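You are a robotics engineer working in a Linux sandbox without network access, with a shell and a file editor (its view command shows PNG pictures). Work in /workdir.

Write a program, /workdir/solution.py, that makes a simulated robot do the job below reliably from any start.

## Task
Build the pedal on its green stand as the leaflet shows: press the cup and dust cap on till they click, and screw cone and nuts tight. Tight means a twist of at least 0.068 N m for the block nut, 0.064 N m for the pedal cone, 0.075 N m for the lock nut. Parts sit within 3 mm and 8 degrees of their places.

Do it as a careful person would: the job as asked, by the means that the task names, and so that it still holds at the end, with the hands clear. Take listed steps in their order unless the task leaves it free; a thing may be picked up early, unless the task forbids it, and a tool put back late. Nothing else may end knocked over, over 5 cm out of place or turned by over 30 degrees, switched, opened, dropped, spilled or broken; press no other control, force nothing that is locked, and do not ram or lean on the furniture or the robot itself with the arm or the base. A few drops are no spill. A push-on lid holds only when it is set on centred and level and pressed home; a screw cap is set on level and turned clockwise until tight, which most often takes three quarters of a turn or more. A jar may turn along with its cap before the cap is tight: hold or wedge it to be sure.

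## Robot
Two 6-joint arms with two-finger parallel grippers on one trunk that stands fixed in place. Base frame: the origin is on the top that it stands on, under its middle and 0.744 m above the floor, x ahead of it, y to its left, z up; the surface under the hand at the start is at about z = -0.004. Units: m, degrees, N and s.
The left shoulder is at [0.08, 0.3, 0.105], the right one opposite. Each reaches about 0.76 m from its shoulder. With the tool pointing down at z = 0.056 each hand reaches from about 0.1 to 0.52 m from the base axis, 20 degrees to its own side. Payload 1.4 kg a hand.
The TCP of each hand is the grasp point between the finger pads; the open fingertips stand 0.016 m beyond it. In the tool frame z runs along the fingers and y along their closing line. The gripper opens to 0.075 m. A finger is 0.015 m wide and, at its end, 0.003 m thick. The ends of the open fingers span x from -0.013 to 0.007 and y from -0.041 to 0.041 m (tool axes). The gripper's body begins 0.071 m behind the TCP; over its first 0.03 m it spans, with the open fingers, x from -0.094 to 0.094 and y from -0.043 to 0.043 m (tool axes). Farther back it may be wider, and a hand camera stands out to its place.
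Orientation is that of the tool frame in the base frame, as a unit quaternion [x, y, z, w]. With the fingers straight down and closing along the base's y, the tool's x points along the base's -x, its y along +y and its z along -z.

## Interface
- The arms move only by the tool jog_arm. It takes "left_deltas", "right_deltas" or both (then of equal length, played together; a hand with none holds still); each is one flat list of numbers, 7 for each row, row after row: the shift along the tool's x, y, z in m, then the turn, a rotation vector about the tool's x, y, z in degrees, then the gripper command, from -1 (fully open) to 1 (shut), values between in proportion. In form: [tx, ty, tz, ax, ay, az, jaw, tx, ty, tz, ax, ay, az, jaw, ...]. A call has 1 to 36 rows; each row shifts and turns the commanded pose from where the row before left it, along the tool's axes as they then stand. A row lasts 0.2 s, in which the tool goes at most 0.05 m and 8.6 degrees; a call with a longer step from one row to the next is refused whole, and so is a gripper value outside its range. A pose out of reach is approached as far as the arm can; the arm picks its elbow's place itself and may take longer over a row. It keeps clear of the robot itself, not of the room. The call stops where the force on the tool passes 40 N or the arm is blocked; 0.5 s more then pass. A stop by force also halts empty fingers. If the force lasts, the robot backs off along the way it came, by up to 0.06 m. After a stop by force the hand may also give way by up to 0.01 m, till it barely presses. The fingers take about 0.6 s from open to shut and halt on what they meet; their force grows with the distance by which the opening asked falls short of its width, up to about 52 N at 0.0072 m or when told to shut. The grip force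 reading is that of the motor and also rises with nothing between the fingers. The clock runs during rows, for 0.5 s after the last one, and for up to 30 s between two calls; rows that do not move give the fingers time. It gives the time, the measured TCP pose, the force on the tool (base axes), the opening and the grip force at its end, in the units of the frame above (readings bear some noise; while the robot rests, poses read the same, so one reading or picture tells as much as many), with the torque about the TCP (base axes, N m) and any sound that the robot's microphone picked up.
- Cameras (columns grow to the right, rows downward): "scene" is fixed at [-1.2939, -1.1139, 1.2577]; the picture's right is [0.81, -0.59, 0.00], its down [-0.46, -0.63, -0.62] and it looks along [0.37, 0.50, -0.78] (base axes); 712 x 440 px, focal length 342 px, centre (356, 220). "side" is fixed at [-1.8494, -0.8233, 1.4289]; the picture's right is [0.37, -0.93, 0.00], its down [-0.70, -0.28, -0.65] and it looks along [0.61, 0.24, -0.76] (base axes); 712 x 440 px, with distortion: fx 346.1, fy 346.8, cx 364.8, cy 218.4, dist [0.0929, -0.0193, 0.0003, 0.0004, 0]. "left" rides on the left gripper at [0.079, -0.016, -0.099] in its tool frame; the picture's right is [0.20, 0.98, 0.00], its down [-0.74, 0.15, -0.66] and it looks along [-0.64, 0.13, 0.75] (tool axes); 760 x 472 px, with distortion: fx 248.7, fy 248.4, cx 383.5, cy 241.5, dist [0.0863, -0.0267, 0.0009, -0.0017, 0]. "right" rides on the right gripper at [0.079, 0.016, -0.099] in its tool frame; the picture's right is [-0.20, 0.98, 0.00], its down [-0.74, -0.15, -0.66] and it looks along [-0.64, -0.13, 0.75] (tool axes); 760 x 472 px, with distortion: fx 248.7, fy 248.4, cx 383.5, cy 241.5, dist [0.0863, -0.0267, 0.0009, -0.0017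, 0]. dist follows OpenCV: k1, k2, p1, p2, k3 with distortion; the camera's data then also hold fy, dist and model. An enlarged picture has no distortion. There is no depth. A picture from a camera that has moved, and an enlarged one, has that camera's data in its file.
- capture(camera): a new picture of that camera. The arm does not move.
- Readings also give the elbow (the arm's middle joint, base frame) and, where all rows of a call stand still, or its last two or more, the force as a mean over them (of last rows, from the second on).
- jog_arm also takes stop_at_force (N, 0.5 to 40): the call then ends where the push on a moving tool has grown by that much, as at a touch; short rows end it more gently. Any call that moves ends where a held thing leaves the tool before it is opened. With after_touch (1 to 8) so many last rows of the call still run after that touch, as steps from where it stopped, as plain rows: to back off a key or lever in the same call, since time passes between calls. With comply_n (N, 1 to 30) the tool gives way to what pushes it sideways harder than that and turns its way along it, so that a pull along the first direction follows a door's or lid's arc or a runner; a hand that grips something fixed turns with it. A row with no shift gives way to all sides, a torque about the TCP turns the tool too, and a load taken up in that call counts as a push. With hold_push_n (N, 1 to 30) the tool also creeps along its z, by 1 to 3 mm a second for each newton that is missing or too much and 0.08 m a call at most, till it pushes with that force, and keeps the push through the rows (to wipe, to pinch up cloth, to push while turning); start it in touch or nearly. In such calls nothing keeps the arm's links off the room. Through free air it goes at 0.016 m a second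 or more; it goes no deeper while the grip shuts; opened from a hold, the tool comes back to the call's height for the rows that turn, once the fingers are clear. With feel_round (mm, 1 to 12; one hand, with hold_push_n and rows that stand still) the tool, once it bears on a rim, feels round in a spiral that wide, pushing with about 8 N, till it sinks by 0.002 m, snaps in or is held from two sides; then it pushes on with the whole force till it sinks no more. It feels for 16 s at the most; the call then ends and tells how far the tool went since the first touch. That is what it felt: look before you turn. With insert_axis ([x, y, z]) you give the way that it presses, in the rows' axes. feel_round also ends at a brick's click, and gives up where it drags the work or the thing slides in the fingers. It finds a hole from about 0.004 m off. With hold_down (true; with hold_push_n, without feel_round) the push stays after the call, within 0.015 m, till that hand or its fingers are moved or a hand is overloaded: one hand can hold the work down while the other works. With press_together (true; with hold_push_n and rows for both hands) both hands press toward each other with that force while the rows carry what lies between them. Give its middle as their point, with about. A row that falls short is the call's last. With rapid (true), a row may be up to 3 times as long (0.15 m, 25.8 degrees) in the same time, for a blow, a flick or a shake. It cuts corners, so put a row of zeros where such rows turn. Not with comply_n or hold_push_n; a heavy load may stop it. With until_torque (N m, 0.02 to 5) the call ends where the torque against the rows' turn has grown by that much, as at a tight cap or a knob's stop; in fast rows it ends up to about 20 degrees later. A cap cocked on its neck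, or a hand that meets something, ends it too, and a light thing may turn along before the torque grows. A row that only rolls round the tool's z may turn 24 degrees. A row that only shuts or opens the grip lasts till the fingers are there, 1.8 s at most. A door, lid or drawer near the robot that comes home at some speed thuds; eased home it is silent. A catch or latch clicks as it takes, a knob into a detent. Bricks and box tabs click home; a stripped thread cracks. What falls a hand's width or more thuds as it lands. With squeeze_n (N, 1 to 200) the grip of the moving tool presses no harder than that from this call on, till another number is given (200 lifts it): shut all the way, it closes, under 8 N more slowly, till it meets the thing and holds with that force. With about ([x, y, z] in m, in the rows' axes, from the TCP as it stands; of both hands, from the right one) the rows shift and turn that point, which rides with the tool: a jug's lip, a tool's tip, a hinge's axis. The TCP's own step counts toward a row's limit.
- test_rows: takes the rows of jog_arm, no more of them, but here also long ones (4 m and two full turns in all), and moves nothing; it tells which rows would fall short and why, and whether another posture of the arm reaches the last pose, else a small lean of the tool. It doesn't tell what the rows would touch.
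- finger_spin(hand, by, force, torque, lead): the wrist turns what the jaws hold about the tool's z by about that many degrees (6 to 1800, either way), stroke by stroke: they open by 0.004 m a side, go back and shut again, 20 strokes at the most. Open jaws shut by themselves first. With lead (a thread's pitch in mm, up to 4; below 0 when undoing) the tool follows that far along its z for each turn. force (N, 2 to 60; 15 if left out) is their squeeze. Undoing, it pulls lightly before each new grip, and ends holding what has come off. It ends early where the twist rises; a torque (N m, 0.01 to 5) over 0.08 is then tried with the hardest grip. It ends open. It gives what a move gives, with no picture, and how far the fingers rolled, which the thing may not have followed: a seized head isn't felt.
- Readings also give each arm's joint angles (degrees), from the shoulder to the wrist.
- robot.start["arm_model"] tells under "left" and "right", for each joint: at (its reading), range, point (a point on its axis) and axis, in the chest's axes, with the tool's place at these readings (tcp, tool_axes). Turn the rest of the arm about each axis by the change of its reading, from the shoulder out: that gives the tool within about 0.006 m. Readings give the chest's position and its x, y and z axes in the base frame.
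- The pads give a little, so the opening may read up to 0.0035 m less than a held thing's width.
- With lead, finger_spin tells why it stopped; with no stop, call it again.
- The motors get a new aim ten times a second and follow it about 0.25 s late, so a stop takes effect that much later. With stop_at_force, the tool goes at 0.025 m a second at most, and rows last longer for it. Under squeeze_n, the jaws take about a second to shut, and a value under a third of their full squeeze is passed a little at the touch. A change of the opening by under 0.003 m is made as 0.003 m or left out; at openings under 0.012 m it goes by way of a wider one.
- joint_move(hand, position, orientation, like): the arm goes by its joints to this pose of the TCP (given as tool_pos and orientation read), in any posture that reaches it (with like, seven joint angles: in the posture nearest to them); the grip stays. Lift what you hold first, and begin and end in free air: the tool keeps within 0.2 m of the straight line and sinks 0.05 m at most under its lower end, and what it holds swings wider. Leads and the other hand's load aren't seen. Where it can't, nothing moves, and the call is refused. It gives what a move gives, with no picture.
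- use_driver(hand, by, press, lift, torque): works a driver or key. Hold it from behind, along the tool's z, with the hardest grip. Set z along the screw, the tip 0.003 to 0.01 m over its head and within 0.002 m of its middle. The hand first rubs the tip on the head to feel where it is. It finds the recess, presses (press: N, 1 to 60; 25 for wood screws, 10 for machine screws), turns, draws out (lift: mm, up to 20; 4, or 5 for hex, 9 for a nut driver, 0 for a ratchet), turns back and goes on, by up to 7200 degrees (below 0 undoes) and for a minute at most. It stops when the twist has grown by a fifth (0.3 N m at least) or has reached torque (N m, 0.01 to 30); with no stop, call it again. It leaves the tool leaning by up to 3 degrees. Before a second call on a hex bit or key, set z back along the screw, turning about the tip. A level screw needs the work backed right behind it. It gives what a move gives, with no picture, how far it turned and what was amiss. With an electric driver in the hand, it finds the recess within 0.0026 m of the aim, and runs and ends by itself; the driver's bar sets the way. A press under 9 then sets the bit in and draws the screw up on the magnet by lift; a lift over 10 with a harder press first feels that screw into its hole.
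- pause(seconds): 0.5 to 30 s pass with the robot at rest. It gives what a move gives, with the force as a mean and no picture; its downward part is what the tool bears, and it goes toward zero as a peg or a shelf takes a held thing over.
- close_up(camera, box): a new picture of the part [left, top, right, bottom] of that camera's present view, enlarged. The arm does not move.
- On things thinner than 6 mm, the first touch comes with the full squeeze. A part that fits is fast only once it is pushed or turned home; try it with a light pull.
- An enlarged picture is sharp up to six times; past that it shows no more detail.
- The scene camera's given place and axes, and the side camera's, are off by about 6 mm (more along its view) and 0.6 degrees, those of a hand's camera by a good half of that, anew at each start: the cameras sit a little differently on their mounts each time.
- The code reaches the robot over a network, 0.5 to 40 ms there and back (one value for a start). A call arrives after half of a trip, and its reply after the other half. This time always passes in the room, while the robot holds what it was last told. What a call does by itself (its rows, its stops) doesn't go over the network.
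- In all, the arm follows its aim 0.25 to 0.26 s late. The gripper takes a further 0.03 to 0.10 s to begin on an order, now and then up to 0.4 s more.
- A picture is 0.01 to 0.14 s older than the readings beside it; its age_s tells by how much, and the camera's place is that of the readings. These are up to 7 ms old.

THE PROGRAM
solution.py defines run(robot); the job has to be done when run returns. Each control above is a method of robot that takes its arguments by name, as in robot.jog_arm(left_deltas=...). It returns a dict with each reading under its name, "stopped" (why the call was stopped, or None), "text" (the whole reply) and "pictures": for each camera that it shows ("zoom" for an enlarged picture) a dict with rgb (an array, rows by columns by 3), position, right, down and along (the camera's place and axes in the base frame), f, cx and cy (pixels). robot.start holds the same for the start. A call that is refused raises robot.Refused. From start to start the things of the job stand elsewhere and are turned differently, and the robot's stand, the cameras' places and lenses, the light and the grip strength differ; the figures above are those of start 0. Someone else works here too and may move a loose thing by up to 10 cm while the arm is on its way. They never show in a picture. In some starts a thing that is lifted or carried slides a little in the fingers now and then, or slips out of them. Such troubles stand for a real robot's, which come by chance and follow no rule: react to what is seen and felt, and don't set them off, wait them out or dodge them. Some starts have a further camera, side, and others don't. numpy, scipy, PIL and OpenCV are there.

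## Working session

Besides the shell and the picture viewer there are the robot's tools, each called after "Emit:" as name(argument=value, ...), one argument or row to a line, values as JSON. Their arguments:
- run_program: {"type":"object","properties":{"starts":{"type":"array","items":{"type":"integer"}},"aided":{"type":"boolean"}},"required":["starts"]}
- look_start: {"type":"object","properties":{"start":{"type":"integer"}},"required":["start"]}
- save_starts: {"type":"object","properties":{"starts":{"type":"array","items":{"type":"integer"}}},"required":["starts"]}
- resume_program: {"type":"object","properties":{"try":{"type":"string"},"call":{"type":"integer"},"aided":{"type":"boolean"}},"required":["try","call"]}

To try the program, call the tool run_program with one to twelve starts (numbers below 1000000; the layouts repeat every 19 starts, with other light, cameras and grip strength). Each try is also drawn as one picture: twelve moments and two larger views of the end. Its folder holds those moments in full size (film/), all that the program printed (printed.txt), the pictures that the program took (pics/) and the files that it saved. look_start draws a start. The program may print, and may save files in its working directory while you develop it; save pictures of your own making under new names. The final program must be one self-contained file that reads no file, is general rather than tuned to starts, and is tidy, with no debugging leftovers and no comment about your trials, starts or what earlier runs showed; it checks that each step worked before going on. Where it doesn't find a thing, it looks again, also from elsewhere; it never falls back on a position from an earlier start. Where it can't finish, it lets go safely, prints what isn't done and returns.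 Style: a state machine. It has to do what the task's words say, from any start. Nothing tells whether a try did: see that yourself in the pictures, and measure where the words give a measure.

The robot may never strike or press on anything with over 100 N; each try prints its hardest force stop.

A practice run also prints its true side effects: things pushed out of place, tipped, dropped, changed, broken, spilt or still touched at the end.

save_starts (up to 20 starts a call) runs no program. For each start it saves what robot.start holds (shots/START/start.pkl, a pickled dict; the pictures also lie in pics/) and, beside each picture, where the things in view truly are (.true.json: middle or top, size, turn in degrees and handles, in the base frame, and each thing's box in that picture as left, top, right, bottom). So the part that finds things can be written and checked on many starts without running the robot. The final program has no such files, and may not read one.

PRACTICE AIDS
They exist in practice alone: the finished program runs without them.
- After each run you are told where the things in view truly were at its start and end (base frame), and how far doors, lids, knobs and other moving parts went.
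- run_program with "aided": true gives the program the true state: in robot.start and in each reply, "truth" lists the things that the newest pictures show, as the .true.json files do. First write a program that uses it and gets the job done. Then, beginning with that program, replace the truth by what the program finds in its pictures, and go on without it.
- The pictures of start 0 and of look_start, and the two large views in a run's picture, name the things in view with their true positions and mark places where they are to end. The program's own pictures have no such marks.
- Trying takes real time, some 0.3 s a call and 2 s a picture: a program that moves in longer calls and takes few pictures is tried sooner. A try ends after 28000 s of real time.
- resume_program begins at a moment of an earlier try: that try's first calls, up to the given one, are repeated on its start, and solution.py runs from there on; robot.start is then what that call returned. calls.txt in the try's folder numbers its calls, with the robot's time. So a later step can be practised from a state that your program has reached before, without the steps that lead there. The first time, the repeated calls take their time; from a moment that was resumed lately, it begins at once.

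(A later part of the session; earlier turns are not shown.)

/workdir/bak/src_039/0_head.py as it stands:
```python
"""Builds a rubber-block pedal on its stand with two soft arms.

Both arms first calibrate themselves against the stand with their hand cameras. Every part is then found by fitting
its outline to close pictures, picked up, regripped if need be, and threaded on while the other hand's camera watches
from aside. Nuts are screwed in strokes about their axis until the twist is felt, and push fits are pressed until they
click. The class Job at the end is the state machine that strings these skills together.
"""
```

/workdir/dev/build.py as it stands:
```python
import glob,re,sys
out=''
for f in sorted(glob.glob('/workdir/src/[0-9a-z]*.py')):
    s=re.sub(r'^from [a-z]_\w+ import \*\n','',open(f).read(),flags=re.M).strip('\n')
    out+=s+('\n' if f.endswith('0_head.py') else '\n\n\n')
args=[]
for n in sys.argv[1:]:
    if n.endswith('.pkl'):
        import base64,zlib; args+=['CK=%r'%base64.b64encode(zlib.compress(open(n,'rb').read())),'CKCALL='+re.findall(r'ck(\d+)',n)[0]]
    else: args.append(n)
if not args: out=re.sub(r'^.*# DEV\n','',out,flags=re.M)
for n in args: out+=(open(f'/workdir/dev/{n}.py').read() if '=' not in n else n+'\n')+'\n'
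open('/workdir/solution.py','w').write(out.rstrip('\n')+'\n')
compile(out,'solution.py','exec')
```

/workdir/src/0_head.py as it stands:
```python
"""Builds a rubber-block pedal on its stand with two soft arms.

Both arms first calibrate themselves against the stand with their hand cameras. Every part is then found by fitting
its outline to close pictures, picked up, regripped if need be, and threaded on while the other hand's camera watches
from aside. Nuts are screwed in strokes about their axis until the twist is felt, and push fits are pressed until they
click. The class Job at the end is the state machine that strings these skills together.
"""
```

```bash
cd /workdir; cat src/n_job.py; cat src/l_fix.py
```

```text
from m_search import *


# ---------------------------------------------------------------- the state machine

class State(enum.Enum):
    SET_UP = enum.auto()
    DECIDE = enum.auto()
    FIND = enum.auto()
    PICK = enum.auto()
    PUT_ON = enum.auto()
    REGRIP = enum.auto()
    CHECK = enum.auto()
    FIX = enum.auto()
    STRAIGHTEN = enum.auto()
    NEXT_STEP = enum.auto()
    RECOVER = enum.auto()
    FINISH = enum.auto()
    DONE = enum.auto()


class Job:
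    """Works through the leaflet. Each state is the method of its name: it gives the next state or raises a Setback."""
    PATIENCE = 14  # setbacks in one step
    MOST_GRIPS = 9  # of one part

    def __init__(self, robot):
        self.troubles = Setback, robot.Refused, ValueError, cv2.error
        self.cell = Cell(robot)
        self.planner, gauge = Planner(self.cell), Gauge(self.cell)
        self.handler, self.fixer = Handler(self.cell, gauge), Fixer(self.cell, gauge, self.planner)
        self.finder = Finder(self.cell)
        self.steps = list(STEPS)
        self.part = None
        self.calibrated = False
        self.grips = self.reseatings = 0

    def run(self):
        state = State.SET_UP
        state = getattr(self, "first", state)  # DEV
        while state is not State.DONE:
            try:
                watch(self, state)  # DEV
                state = getattr(self, state.name.lower())()
            except self.troubles as trouble:
                watch(self, state, trouble)  # DEV
                print(f"{state.name}: {trouble}")
                self.cell.setbacks += 1
                self.planner.daring |= isinstance(trouble, Impasse)
                state = State.RECOVER if self.cell.setbacks < self.PATIENCE else State.FINISH

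    @property
    def step(self):
        return self.steps[0]

    def set_up(self):
        for arm in self.cell.arms:
            if not self.cell.raise_arm(arm):
                print(f"The {arm.side} arm is caught on something.")
                return State.FINISH
        self.cell.find_board()
        for arm in self.cell.arms:
            self.cell.calibrate(arm)
            self.cell.park(arm)
        self.calibrated, self.cell.setbacks = True, 0
        return State.DECIDE

    def candidates(self):
        return [part for part in self.cell.parts
                if part.kind is self.step.kind and part.step in (None, self.step) and part.frame is not None]

    def decide(self):
        self.part = next((part for part in self.candidates() if part.holder or part.step), None)
        if self.part:
            return State.PUT_ON if self.part.holder else State.CHECK
        return State.FIND if self.finder.missing(self.step.kind) else State.PICK

    def find(self):
        for part in self.finder.missing():
            if part.kind is self.step.kind and part.last_seen is not None \
                    and norm(part.last_seen[:2] - self.step.frame()[:2, 3]) < 12 * MM:
                part.build_in(self.step, min(part.last_seen[2], self.step.mouths[0] * MM), 0)
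                if self.handler.locate_built(part):
                    return State.DECIDE
                part.lose()
        self.finder.search([self.cell.peg(step)[:3, 3] if part.last_seen is None else part.last_seen
                            for step, part in zip(STEPS, self.cell.parts) if part.frame is None])
        if self.finder.missing(self.step.kind):
            self.cell.setbacks += 2
            raise Setback(f"the {self.step.kind.name} is nowhere to be seen")
        return State.PICK

    def pick(self):
        parts = [self.part] if self.part else self.candidates()
        for part in parts:
            self.cell.ground(part)
        self.part, descent = self.planner.fetching(parts, self.planner.building(parts[0], self.step))
        if descent is None:
            for part in parts:
                if not part.step:
                    part.lose()
            raise Impasse(f"no arm can take the {self.step.kind.name}")
        self.handler.pick(self.part, descent)
        self.grips += 1
        return State.PUT_ON

    def put_on(self):
        descent = self.planner.delivering(self.part, self.step)
        if descent is None:
            return State.REGRIP if self.grips < self.MOST_GRIPS else State.FINISH
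        self.cell.hush()
        self.handler.put_on(self.part, self.step, descent)
        return State.CHECK

    def regrip(self):
        part, arm, held = self.part, self.part.holder, grip_of(self.part)
        building = self.planner.building(part, self.step)
        meeting = self.planner.handing(arm, part, held, building) if self.cell.setbacks % 4 < 3 else None
        descent = None
        if not meeting:
            descent = self.planner.setting_down(arm, part, held, building) or self.planner.setting_down(arm, part, held)
        if not (meeting or descent):  # the other hand may hold it anyhow, to hand it back in a better grip
            anyhow = [(arm.twin, grip) for grip in grips(part.kind.bands, Planner.LEANS + Planner.ODD_LEANS)]
            meeting, descent = self.planner.handing(arm, part, held, anyhow), self.planner.putting_away(part)
        if not (meeting or descent):
            raise Impasse(f"the {part.kind.name} cannot be regripped")
        self.grips += 1
        if meeting:
            self.handler.hand_over(part, *meeting)
            return State.PUT_ON
        self.handler.set_down(part, descent)
        self.planner.daring = False
        return State.PICK

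    def check(self):
        part = self.part
        if self.handler.locate_built(part):
            if not self.handler.sits_well(part) and self.reseatings < 2:
                self.reseatings += 1
                return State.PICK
        elif part.kind is not CAGE or self.cell.heard("thud"):  # the cup may well hide the cage
            part.lose()
            raise Setback(f"the {part.kind.name} is not on the pedal")
        return State.FIX if self.step.fixing else State.NEXT_STEP

    def fix(self):
        getattr(self.fixer, self.step.fixing)(self.part)
        self.cell.follow_stand()
        return State.STRAIGHTEN if self.step.kind is NUT else State.NEXT_STEP

    def straighten(self):
        """Makes sure that the fingers have not brushed the tread block under a nut askew."""
        block = next(part for part in self.cell.parts if part.kind is BLOCK and part.step.x == self.step.x)
        seen = any(self.fixer.look_at(self.handler.look_down(self.part), block) for _ in range(3))
        if not seen or self.handler.sits_well(block):
            return State.NEXT_STEP
        self.reseatings += 1
        if self.reseatings > 4:
            print("Not done: a tread block is not square to the pedal.")
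            return State.NEXT_STEP
        self.fixer.straighten(block)
        return State.STRAIGHTEN

    def next_step(self):
        step = self.steps.pop(0)
        self.part.frame = step.frame(yaw=0 if step.kind is PLATE else heading(self.part.frame[:3, 0]))
        self.cell.setbacks = self.grips = self.reseatings = 0
        self.planner.daring = False
        print(f"The {step.kind.name} is in place.")
        return State.DECIDE if self.steps else State.FINISH

    def free(self, arm):
        """Takes stock of what an arm holds, opens it if that is nothing, and backs it out of any tight place."""
        arm.rest()
        if arm.part and not arm.holds(arm.part.band.width * MM):
            arm.part.lose()
        if not arm.part and arm.opening < arm.width + 2 * MM:
            arm.let_go(min(arm.width + 8 * MM, arm.WIDEST))
        arm.back_out()

    def recover(self):
        if not self.calibrated:
            return State.SET_UP
        for arm in sorted(self.cell.arms, key=lambda arm: arm.part is not None):
            self.free(arm)
        if self.cell.setbacks % 3 == 2 or self.part and self.part.step is self.step and self.step.fixing:
            self.cell.follow_stand()
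        return State.DECIDE

    def put_away(self, arm):
        descent = arm.part and self.planner.putting_away(arm.part)
        if descent:
            self.handler.set_down(arm.part, descent)

    def finish(self):
        actions = (self.free, self.put_away, self.free, self.cell.park) if self.calibrated else ()
        for action, arm in itertools.product(actions, self.cell.arms):
            try:
                action(arm)
            except self.troubles as trouble:
                print(f"FINISH: {trouble}")
        print("Not done: " + ", ".join(step.kind.name for step in self.steps) if self.steps else "The pedal is built.")
        return State.DONE


def run(robot):
    Job(robot).run()
def watch(*a): pass  # DEV
from k_skill import *


# ---------------------------------------------------------------- screwing and pressing

class Fixer:
    """Screws nuts tight in strokes about their axis, and presses parts home."""
    AT_NUT = np.diag([0.5, 0.5, 1, 0.01, 0.01, 0.01])
    IDLE_TWIST = 0.11  # what the joints' friction adds to the reading, until that has been measured
    SPARE_TWIST = 0.05
    PITCH = 1 * MM
    OVERPASS = 3 * MM
    STEADYING = 9.0  # the push that keeps the stand from turning along with a nut

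    def __init__(self, cell, gauge, planner):
        self.cell, self.gauge, self.planner = cell, gauge, planner

    def look_at(self, arm, part, doubt=0.3 * MM):
        """Measures the hand against the pedal, and a part's height and turn on it. Tells whether the part shows."""
        part.frame = part.step.frame(part.frame[2, 3], heading(part.frame[:3, 0]))
        part.doubt = spread(np.array([0.1 * MM, 0.1 * MM, doubt]), np.array([0.3, 0.3, 6]) * DEG)
        return bool(self.gauge.measure(part, [arm], part.kind.spins(10 * DEG)))

    def height_of(self, arm, part, doubt):
        for size in (1, 3):
            if self.look_at(arm, part, size * doubt):
                return part.frame[2, 3]
            self.gauge.loosen(arm, 1)
        raise Setback(f"the {part.kind.name} does not show on the pedal")

    def come_down(self, descent, part, swing=0.0):
        """Brings the open fingers down to just over a part on the pedal."""
        arm, hand = descent.arm, descent.hand
        self.cell.make_room(descent, swing)
        arm.set_opening(descent.opening + 6 * MM)
        self.cell.enter(descent)
        for rise in (arm.hand[2, 3] - hand[2, 3] - 4 * MM, 8 * MM):
            self.look_at(arm, part)
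            arm.glide(shifted(hand, rise * EZ), 6 * MM)
            arm.settle(shifted(hand, rise * EZ), apply(hand, PAD), AT_PART, 1.5 * MM)
        self.look_at(arm, part)
        self.gauge.teach(arm)
        arm.set_opening(descent.opening)

    def swing(self, descent, part, start, end, lift, free=True, push=0.0):
        """Takes the hand round a part's axis from one azimuth to another; free fingers keep higher on their way."""
        arm, path = descent.arm, [descent.arm.angles]
        azimuths = np.linspace(start, end, int(abs(end - start) / (7.5 * DEG)) + 2)
        stations = itertools.product(azimuths, [self.OVERPASS]) if free else itertools.product(azimuths[1:-1], [lift])
        for azimuth, rise in (*stations, (end, lift)):
            hand = descent.grip.hand(part.step.held_at(part.frame[2, 3], azimuth))
            path.append(arm.reach(shifted(hand, rise * EZ), path[-1]))
            if path[-1] is None:
                raise Setback(f"the {arm.side} arm cannot swing round the {part.kind.name}")
        arm.drive(path[1:], free, push)

    def twist(self, arm, enough):
        """The torque with which the arm turns clockwise, its own friction included; read again if it is enough."""
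        readings = [arm.reply[arm.side + "_ft_torque"][2]]
        while np.mean(readings) > enough and len(readings) < 3:
            arm.rest()
            readings.append(arm.reply[arm.side + "_ft_torque"][2])
        return np.mean(readings)

    def seize(self, descent, part, azimuth, squeeze):
        """Closes the fingers on a part, higher up if they meet the wider thing under it. Gives how much higher."""
        arm, lift = descent.arm, 0.0
        for _ in range(3):
            hand = shifted(descent.grip.hand(part.step.held_at(part.frame[2, 3], azimuth)), lift * EZ)
            arm.settle(hand, apply(hand, PAD), self.AT_NUT, 0.9 * MM, 3)
            arm.set_opening(0, squeeze_n=squeeze)
            trace("  shut", round(azimuth / DEG), arm.width, arm.reply[arm.side + "_grip_force"], "LIFTED" if lift else "")  # DEV
            if self.spans(descent):
                return lift
            if arm.width > descent.grip.width:
                lift += 1 * MM
            arm.let_go(descent.opening)
            arm.glide(shifted(hand, 1.5 * MM * EZ))
            self.look_at(arm, part)
        raise Setback(f"the fingers are not on the {part.kind.name}")

    def spans(self, descent):
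        """Whether the shut fingers stand as wide as the part is, across its flats or its corners."""
        return 0.8 < descent.arm.width / descent.grip.width < 1.16

    def stroke(self, descent, part, azimuths, squeeze, enough=np.inf, push=0.0):
        """Grips a part and turns it through the azimuths until the twist is enough. Gives the twist at each stop."""
        arm, lift, twists = descent.arm, self.seize(descent, part, azimuths[0], squeeze), []
        for start, end in itertools.pairwise(azimuths):
            self.swing(descent, part, start, end, lift - 0.5 * MM, free=False, push=push)
            twists.append(self.twist(arm, enough))
            trace("  turned", round(end / DEG), arm.width, arm.reply[arm.side + "_grip_force"], twists[-1])  # DEV
            trace("    load", np.array(arm.reply[arm.side + "_wrist_force"]), (arm.aim - arm.angles) / DEG, "slack", arm.slack / np.repeat([MM, DEG], 3), "enough %.3f" % enough, "pad", apply(arm.hand, PAD) / MM)  # DEV
            if twists[-1] > enough or not self.spans(descent):
                break
        arm.let_go(descent.opening)
        return twists

    def screw(self, part):
        """Runs a nut down, and tightens it until the twist has twice exceeded the idle one by more than is asked."""
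        descent, span = self.planner.turning(part)
        if descent is None:
            raise Impasse(f"no arm can turn the {part.kind.name}")
        arm, step, high, low = descent.arm, part.step, descent.yaw + span / 2, descent.yaw - span / 2
        trace("  turning", arm.side, "lean", np.arccos(-descent.grip.frame[2, 2]) / DEG, high / DEG, span / DEG)  # DEV
        self.come_down(descent, part, span / 2)
        for start, end in itertools.pairwise((descent.yaw, low, high)):
            self.swing(descent, part, start, end, self.OVERPASS)
            self.look_at(arm, part)
            self.gauge.teach(arm)
        idle, heights, proofs, stalls = [self.IDLE_TWIST] * 3, [np.inf] * 2, 0, 0
        while proofs < 2 and stalls * span < 1200 * DEG:
            heights.append(self.height_of(arm, part, 0.4 * MM))
            stalled = min(heights[:-2]) - heights[-1] < 0.7 * self.PITCH * span / (2 * np.pi)
            near, start = stalled or proofs or heights[-1] < (step.seat + 0.8) * MM, high
            square = high - 25 * DEG + wrap(heading(part.frame[:3, 0]) - high + 55 * DEG, 60 * DEG)
            if near and low + 20 * DEG < square < high - 8 * DEG:
                start = square
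                self.swing(descent, part, high, start, 1 * MM)
                self.look_at(arm, part)
            azimuths = np.linspace(start, low, round((start - low) / (20 * DEG)) + 1 if near or len(idle) < 8 else 2)
            enough = np.median(idle) + step.torque + self.SPARE_TWIST
            squeeze = np.interp(stalls * span / DEG, (400, 900), (0.42, 0.52)) / descent.grip.width if near else 12
            steadied = near and (stalls * span > 150 * DEG or self.cell.setbacks > 0)
            twists = self.stroke(descent, part, azimuths, squeeze, enough, self.STEADYING if steadied else 0.0)
            proofs, stalls, idle = proofs + (twists[-1] > enough), stalls + stalled, idle + ([] if near else twists)
            part.frame = shifted(part.frame, -EZ * self.PITCH * span / (2 * np.pi) * (not near))
            self.swing(descent, part, azimuths[len(twists)], high if proofs < 2 else descent.yaw, 1 * MM)
        arm.back_out()
        if proofs < 2 or heights[-1] > (step.seat + 2) * MM:
            raise Setback(f"the {part.kind.name} does not get tight on its seat")

    def straighten(self, block):
        """Turns a tread block on its rod until it is square to the pedal."""
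        descent = self.planner.holding(block)
        if descent is None:
            raise Impasse("no arm can turn the tread block")
        self.come_down(descent, block)
        askew = descent.yaw + wrap(heading(block.frame[:3, 0]), np.pi / 2)
        self.swing(descent, block, descent.yaw, askew, 1 * MM)
        self.stroke(descent, block, (askew, descent.yaw), block.kind.squeeze)
        descent.arm.back_out()

    def press(self, part):
        """Pushes a part straight down, harder and harder, until it clicks."""
        descent = self.planner.holding(part)
        if descent is None:
            raise Impasse(f"no arm can press the {part.kind.name}")
        arm = descent.arm
        trace("  pressing", arm.side, "lean", np.arccos(-descent.grip.frame[2, 2]) / DEG, descent.yaw / DEG)  # DEV
        self.come_down(descent, part)
        for attempt, rise in enumerate(np.array([2, 0, 1, 2]) * MM):
            hand = descent.grip.hand(part.step.frame(part.frame[2, 3] + rise, descent.yaw))
            arm.settle(hand, apply(hand, PAD), AT_PART, 0.7 * MM)
            self.gauge.measure(part, [arm])
            if attempt:
                arm.set_opening(0, squeeze_n=30)
                if abs(arm.width - descent.grip.width + 1.5 * MM) < 2 * MM:
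                    break
                arm.let_go(descent.opening)
        else:
            raise Setback(f"the fingers are not on the {part.kind.name}")
        angles, (hand, jacobian) = arm.angles, arm.real.jacobian(arm.angles)
        tip = apply(hand, TIP_CORNERS[1])
        give = -(lever(tip - hand[:3, 3]) @ jacobian)[2] / arm.STIFFNESS
        self.cell.hush()
        for force in range(4, 53, 4):
            stopped = arm.command([angles + give * (force - k) for k in (2, 0, 0)])
            moved = apply(arm.real.forward(arm.angles), TIP_CORNERS[1]) - tip
            trace("  push", force, moved / MM, arm.reply[arm.side + "_wrist_force"], arm.width, stopped)  # DEV
            if stopped or self.cell.heard(*CLICKS) or norm(moved[:2]) > 7 * MM or moved[2] < -(12 + 0.4 * force) * MM:
                break
        arm.command(np.linspace(arm.aim, angles, 5)[1:])
        arm.let_go(descent.opening)
        arm.back_out()
        if not self.cell.heard(*CLICKS) and self.height_of(arm, part, 2 * MM) > (part.step.seat + 0.7) * MM:
            raise Setback(f"the {part.kind.name} has not gone home")
```

```bash
cd /workdir; ls runs | tail -30; sed -n 1,260p src/f_arm.py
```

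```text
038_start55
040_start234
040_start235
040_start236
040_start237
040_start238
040_start239
040_start240
040_start242
040_start243
040_start245
040_start246
040_start247
041_start235
041_start236
041_start242
041_start245
042_start242
sim11
sim14
sim15
sim18
sim2
sim204
sim209
sim217
sim5
sim6
sim66
sim8
from e_kin import *


# ---------------------------------------------------------------- one arm

class Setback(Exception):
    """A step that did not work out and may be tried again."""


class Impasse(Setback):
    """A step for which no plan was found."""


class Arm:
    """Moves one arm to true poses, in spite of its friction and of the flaws in its readings."""
    WIDEST = 75 * MM
    HIGH = np.array([0, -20, 80, 85, 90, 0]) * DEG
    PARKED = np.array([18, -20, 80, 85, 90, 0]) * DEG
    STEP_SCATTER = np.array([0.12, 0.25, 0.25, 0.15, 0.15, 0.15]) * DEG
    SLACK = spread(0.7 * MM, 0.12 * DEG)
    STIFFNESS = np.array([80, 80, 80, 10, 10, 10])
    LIMIT_MARGIN = 2 * DEG
    MOST_LAG = 3.5 * DEG
    ROW_DECIMALS = 4  # the robot rounds each row to so many; the remainder is carried over to the next

    def __init__(self, robot, side):
        self.robot, self.side = robot, side
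        self.outward = 1 if side == "left" else -1
        self.told = self.drawn = self.real = Linkage(robot.start, side)
        self.sightings = []
        self.slack = np.zeros(6)
        self.remainder = np.zeros(6)
        self.travelled = 0.0
        self.lag = np.outer([-1, 1], [0.35, 0.6, 0.8, 0.9, 0.65, 0.65]) * DEG
        self.opening = self.WIDEST
        self.part = self.twin = self.way_out = None
        self.sounds = []
        self._take(robot.start)
        self.aim, self.adrift = self.angles, True
        self.lens = robot.start["pictures"][side]
        self.told_eye = apply(inverse(self.hand), self.lens["position"])
        axes = Rotation.from_matrix(np.transpose([self.lens[k] for k in ("right", "down", "along")])).as_matrix()
        self.mount = pose(np.array([79, -16 * self.outward, -99]) * MM, self.hand[:3, :3].T @ axes)
        self.links = [Shape(50).lathe([(radius, -radius), (radius, norm(link) / MM + radius)])
                      for radius, link in zip(LINK_RADII, np.diff(self.told.points[1:5], axis=0))]

    def _take(self, reply):
        self.reply = reply
        self.angles = self.told.read(reply, self.side)
        self.width = reply[self.side + "_gripper_width"]
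        self.sounds += [str(reply["heard"])] if reply.get("heard") else []

    # where it is

    @property
    def hand(self):
        return nudged(self.real.forward(self.angles), self.slack)

    @property
    def foot(self):
        return self.real.points[0]

    def reach(self, hand, seed=None):
        """The motor angles for a true pose of the hand, or None."""
        if seed is None:
            seed = np.array([0, 20, 85, 45, 90, 0]) * DEG
            wrist = apply(hand, np.array([-44, 0, -166]) * MM)
            seed[0] = wrap(heading(self.real.forward(seed)[:3, 3] - self.foot) - heading(wrist - self.foot))
            seed[5] = -heading(self.real.forward(seed)[:3, :3].T @ hand[:3, 0])
        angles = self.real.solve(nudged(hand, -self.slack), seed)
        return angles if self.real.margin(angles) > self.LIMIT_MARGIN else None

    def hand_bodies(self, hand, width, camera=CAMERA_ROOM):
        fingers = [(shape, hand @ pose(EY * side * width / 2)) for side, shape in FINGERS.items()]
        return [*fingers, (PALM, hand), (camera, hand @ self.mount)]

    def load(self, hand):
        return [(self.part.shape, hand @ self.part.frame)] if self.part else []

    def link_bodies(self, angles, linkage=None):
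        points = (linkage or self.real).chain(angles)[1]
        return [(shape, pose(a, upright(b - a))) for shape, a, b in zip(self.links, points[1:], points[2:])]

    def bodies(self, angles=None):
        hand, angles = (self.hand, self.angles) if angles is None else (self.real.forward(angles), angles)
        return self.hand_bodies(hand, self.width) + self.link_bodies(angles) + self.load(hand)

    def told_gap(self, angles, twin_angles, enough):
        """The gap between the arms as the robot itself reckons it. It cuts short any move that would close this gap."""
        return clearance(*(arm.hand_bodies(arm.told.forward(at), 0)[2:] + arm.link_bodies(at, arm.told)
                           for arm, at in ((self, angles), (self.twin, twin_angles))), enough)

    def allowed_beside(self, angles, twin_postures):
        return all(self.told_gap(angles, twin_angles, 11 * MM) >= 11 * MM for twin_angles in twin_postures)

    def learn(self, angles, camera, information):
        """Takes in where the camera truly is at these motor angles; information is that of its pose."""
        to_hand = lever((camera @ inverse(self.mount))[:3, 3] - camera[:3, 3])
        covariance = to_hand @ np.linalg.inv(information + np.eye(6)) @ to_hand.T + self.SLACK
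        self.sightings.append((angles, camera, covariance))
        self.recalibrate()

    def recalibrate(self):
        self.real = self.drawn.calibrated([(angles, camera @ inverse(self.mount), covariance)
                                           for angles, camera, covariance in self.sightings])
        self.slack = np.zeros(6)

    # moving

    def steps(self, path):
        """The shifts and turns, in the tool's axes, that take the commanded pose along the motor angles of path."""
        frames = [self.told.forward(angles) for angles in (self.aim, *path)]
        twists = [difference(inverse(a) @ b, HERE) for a, b in itertools.pairwise(frames)]
        return np.array(twists) / np.repeat([1, DEG], 3)

    def allows(self, path):
        """Whether the robot would follow the path without giving way to its own body."""
        steps = self.steps(path[::-1][::len(path) // 36 + 1][::-1])
        rows = np.c_[steps, np.zeros(len(steps))].ravel().tolist()
        text = self.robot.test_rows(**{self.side + "_deltas": rows})["text"]  # DEV
        if "every row" not in text: trace("  !! test_rows", text[-200:], path[-1] / DEG)  # DEV
        return "would meet" not in text  # DEV
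        return "would meet" not in self.robot.test_rows(**{self.side + "_deltas": rows})["text"]

    def command(self, aims, openings=None, **options):
        """Sends the motors through aims, a row or more for each. Tells why the call stopped early, if it did."""
        rows = []
        for aim, opening in zip(aims, [self.opening] * len(aims) if openings is None else openings):
            aim = np.clip(aim, self.told.limits[:, 0] + 0.5 * DEG, self.told.limits[:, 1] - 0.5 * DEG)
            for count in itertools.count(1):
                steps = self.steps(np.linspace(self.aim, aim, count + 1)[1:])
                if (np.linalg.norm(steps.reshape(-1, 2, 3), axis=2) < (48 * MM, 8.3)).all():
                    break
            jaw = np.clip(1 - 2 * opening / self.WIDEST, -1, 1)
            for step in steps:
                rows.append([*(step + self.remainder).round(self.ROW_DECIMALS), jaw])
                self.remainder += step - rows[-1][:6]
            self.travelled += sweep(aim - self.aim) + 0.1 * MM
            self.aim, self.opening = aim, opening
        for first in range(0, len(rows), 36):
            deltas = {self.side + "_deltas": np.ravel(rows[first:first + 36]).tolist()}
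            self._take(self.robot.jog_arm(**deltas, **options))
            if self.reply["stopped"]:
                self.twin._take(self.reply)
                for arm in (self, self.twin):
                    arm.aim, arm.adrift = arm.angles, True
                return self.reply["stopped"]
        return None

    def leading(self, path):
        """Aims that lead each joint along path by the lag that its friction causes, and each joint's last way."""
        aims, way = [], np.zeros(6)
        for before, angles in zip([self.angles, *path], path):
            way = np.clip(way + (angles - before) / (0.04 * DEG), -1, 1)
            aims.append(angles + (self.lag[0] * (1 - way) + self.lag[1] * (1 + way)) / 2)
        return aims, way

    def drive(self, path, free=True, push=0.0):
        """Goes through the motor angles of path, bearing down with push; in free air it learns the joints' lag."""
        aims, way = self.leading(path)
        aims = [aim - push * self.real.jacobian(aim)[1][2] / self.STIFFNESS for aim in aims]
        brisk = sweep(path[-1] - [self.angles, *path][-2]) > 15 * MM
        stopped = self.command(aims + aims[-1:] * (3 if brisk and free else 1))
        if stopped:
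            raise Setback(f"the {self.side} arm was stopped: {stopped}")
        if free and np.abs(self.aim - self.angles).max() > self.MOST_LAG:
            self.rest()
            if np.abs(self.aim - self.angles).max() > self.MOST_LAG:
                trace("  short", self.aim / DEG, self.angles / DEG)  # DEV
                self.aim, self.adrift = self.angles, True
                raise Setback(f"the {self.side} arm has fallen short")
        lag = self.aim - self.angles
        for joint in np.nonzero(free & (np.abs(way) == 1) & (np.abs(lag) < 2.2 * DEG))[0]:
            row = int(way[joint] > 0)
            self.lag[row, joint] += np.clip(0.2 * (lag[joint] - self.lag[row, joint]), -0.07 * DEG, 0.07 * DEG)

    def line(self, start, end, seed, pace):
        """Motor angles that take the hand straight from start to end by pace a row, or None."""
        twist, path = difference(end, start), []
        count = int(max(norm(twist[:3]), 0.15 * norm(twist[3:])) / pace) + 1
        for k in range(1, count + 1):
            path.append(self.reach(nudged(start, twist * k / count), path[-1] if path else seed))
            if path[-1] is None:
                return None
        return path

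    def glide(self, hand, pace=10 * MM, free=True):
        path = self.line(self.hand, hand, self.angles, pace)
        if path is None or free and sweep(path[-1] - self.angles) > 25 * MM and not self.allows(path):
            raise Setback(f"the {self.side} arm cannot reach")
        self.drive(path, free)

    def nudge(self, hand, point, weights, free=True):
        """One small move toward a pose, by those joints that spoil least with their scatter at the point."""
        carry = weights @ lever(point - self.hand[:3, 3])
        error, effects = carry @ difference(hand, self.hand), carry @ self.real.jacobian(self.angles)[1]
        choices = []
        for used in itertools.product((0, 1), repeat=6):
            columns = effects * used
            step = np.linalg.solve(columns.T @ columns + 1e-5 * np.eye(6), columns.T @ error)
            if any(used):
                choices.append((norm(columns @ step - error) ** 2 + norm(columns * self.STEP_SCATTER) ** 2, step))
        self.drive([self.angles + min(choices, key=lambda choice: choice[0])[1]], free)

    def miss(self, hand, point, weights):
        return norm(weights @ lever(point - self.hand[:3, 3]) @ difference(hand, self.hand))

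    def settle(self, hand, point, weights, tolerance, tries=6):
        for _ in range(tries):
            if self.miss(hand, point, weights) < tolerance:
                break
            self.nudge(hand, point, weights)

    def rest(self):
        self._take(self.robot.pause(seconds=0.5))

    def let_go(self, opening):
        """Eases the joints, so that the hand does not spring aside, and opens the fingers."""
        eased = self.leading([self.angles])[0][0]
        self.command([eased] * 3, [self.opening, opening, opening])

    def back_out(self):
        """Leaves a tight place along the straight way by which the hand came in."""
        if self.way_out:
            way, end = self.way_out
            lengths = np.arange((end - self.hand[:3, 3]) @ way, 0, -4 * MM)
            path = next(filter(None, (self.line(self.hand, shifted(self.hand, length * way), self.angles, 8 * MM)
                                      for length in lengths)), None)
            if path:
                self.drive(path, free=False)
            self.way_out = None

    def take_bearings(self):
        """In free air, makes the robot's commanded pose agree with the aim that is kept here."""
        if self.adrift:
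            frame = self.told.forward(self.aim)
            with contextlib.suppress(self.robot.Refused):
                self._take(self.robot.joint_move(hand=self.side, position=frame[:3, 3].tolist(),
                                                 orientation=Rotation.from_matrix(frame[:3, :3]).as_quat().tolist(),
                                                 like=np.insert(self.aim / DEG, 2, 0).tolist()))
                self.adrift = False

    def set_opening(self, opening, **options):
        if opening != self.opening or options:
            self.command([self.aim] * 2, [opening] * 2, **options)

    def holds(self, width):
        return -4 * MM < self.width - width < 0.16 * width + 0.5 * MM

    # seeing

    def camera(self, hand=None, blockers=()):
        hand = self.hand if hand is None else hand
        return Camera(self.lens, hand @ self.mount, [*self.hand_bodies(hand, self.width)[:3], *blockers])

    def faces(self, points):
        camera = self.camera()
        return camera.inside(camera.project(points)).any() and norm(points.mean(axis=0) - camera.eye) < 0.33

    def _picture(self, points, border):
```

```bash
cd /workdir; cp -r src bak/src_043; cp solution.py bak/solution_043.py; python3 dev/build.py rec WALL_LIMIT=13500; cd dev; PYTHONPATH=.:$PYTHONPATH timeout 570 python3 sim.py 209 1 0 2>&1 | tail -25
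```

```text
The barrel is in place.
The tread block is in place.
The tread block is in place.
The end plate is in place.
The block nut is in place.
The block nut is in place.
The cup is in place.
The ball cage is in place.
The cone is in place.
The washer is in place.
The lock nut is in place.
The dust cap is in place.
The pedal is built.
clock 2031.9000000002345 wall 382.11851143836975 [('barrel', np.float64(55.5), False), ('tread block', np.float64(55.5), False), ('tread block', np.float64(55.5), False), ('end plate', np.float64(135.5), False), ('block nut', np.float64(138.0), np.True_), ('block nut', np.float64(138.0), np.True_), ('cup', np.float64(132.0), True), ('ball cage', np.float64(141.0), False), ('cone', np.float64(144.7), np.True_), ('washer', np.float64(154.6), False), ('lock nut', np.float64(156.5), np.True_), ('dust cap', np.float64(140.2), True)]
```

Emit:
save_starts(
  starts=[248,249,250,251,252,253,254,255,256,257,258,259,260,261,262,263],
)

```text
shots/248: start.pkl, pics/000_scene.true.json, pics/000_right.true.json, pics/000_left.true.json, pics/000_side.true.json
shots/249: start.pkl, pics/000_scene.true.json, pics/000_right.true.json, pics/000_left.true.json, pics/000_side.true.json
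shots/250: start.pkl, pics/000_scene.true.json, pics/000_right.true.json, pics/000_left.true.json, pics/000_side.true.json
shots/251: start.pkl, pics/000_scene.true.json, pics/000_right.true.json, pics/000_left.true.json, pics/000_side.true.json
shots/252: start.pkl, pics/000_scene.true.json, pics/000_right.true.json, pics/000_left.true.json, pics/000_side.true.json
shots/253: start.pkl, pics/000_scene.true.json, pics/000_right.true.json, pics/000_left.true.json, pics/000_side.true.json
shots/254: start.pkl, pics/000_scene.true.json, pics/000_right.true.json, pics/000_left.true.json, pics/000_side.true.json
shots/255: start.pkl, pics/000_scene.true.json, pics/000_right.true.json, pics/000_left.true.json, pics/000_side.true.json
start 256: the simulator could not run this start; take another
shots/257: start.pkl, pics/000_scene.true.json, pics/000_right.true.json, pics/000_left.true.json, pics/000_side.true.json
shots/258: start.pkl, pics/000_scene.true.json, pics/000_right.true.json, pics/000_left.true.json, pics/000_side.true.json
shots/259: start.pkl, pics/000_scene.true.json, pics/000_right.true.json, pics/000_left.true.json, pics/000_side.true.json
start 260: the simulator could not run this start; take another
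shots/261: start.pkl, pics/000_scene.true.json, pics/000_right.true.json, pics/000_left.true.json, pics/000_side.true.json
shots/262: start.pkl, pics/000_scene.true.json, pics/000_right.true.json, pics/000_left.true.json, pics/000_side.true.json
shots/263: start.pkl, pics/000_scene.true.json, pics/000_right.true.json, pics/000_left.true.json, pics/000_side.true.json
```

```bash
cd /workdir; grep -n "WALL_LIMIT\|SIM_LIMIT" solution.py | head
```

```text
2974:            if time.time()-s.t0>globals().get('WALL_LIMIT',9000) or s.clock>globals().get('SIM_LIMIT',1e9): raise Stop
3024:WALL_LIMIT=13500
```

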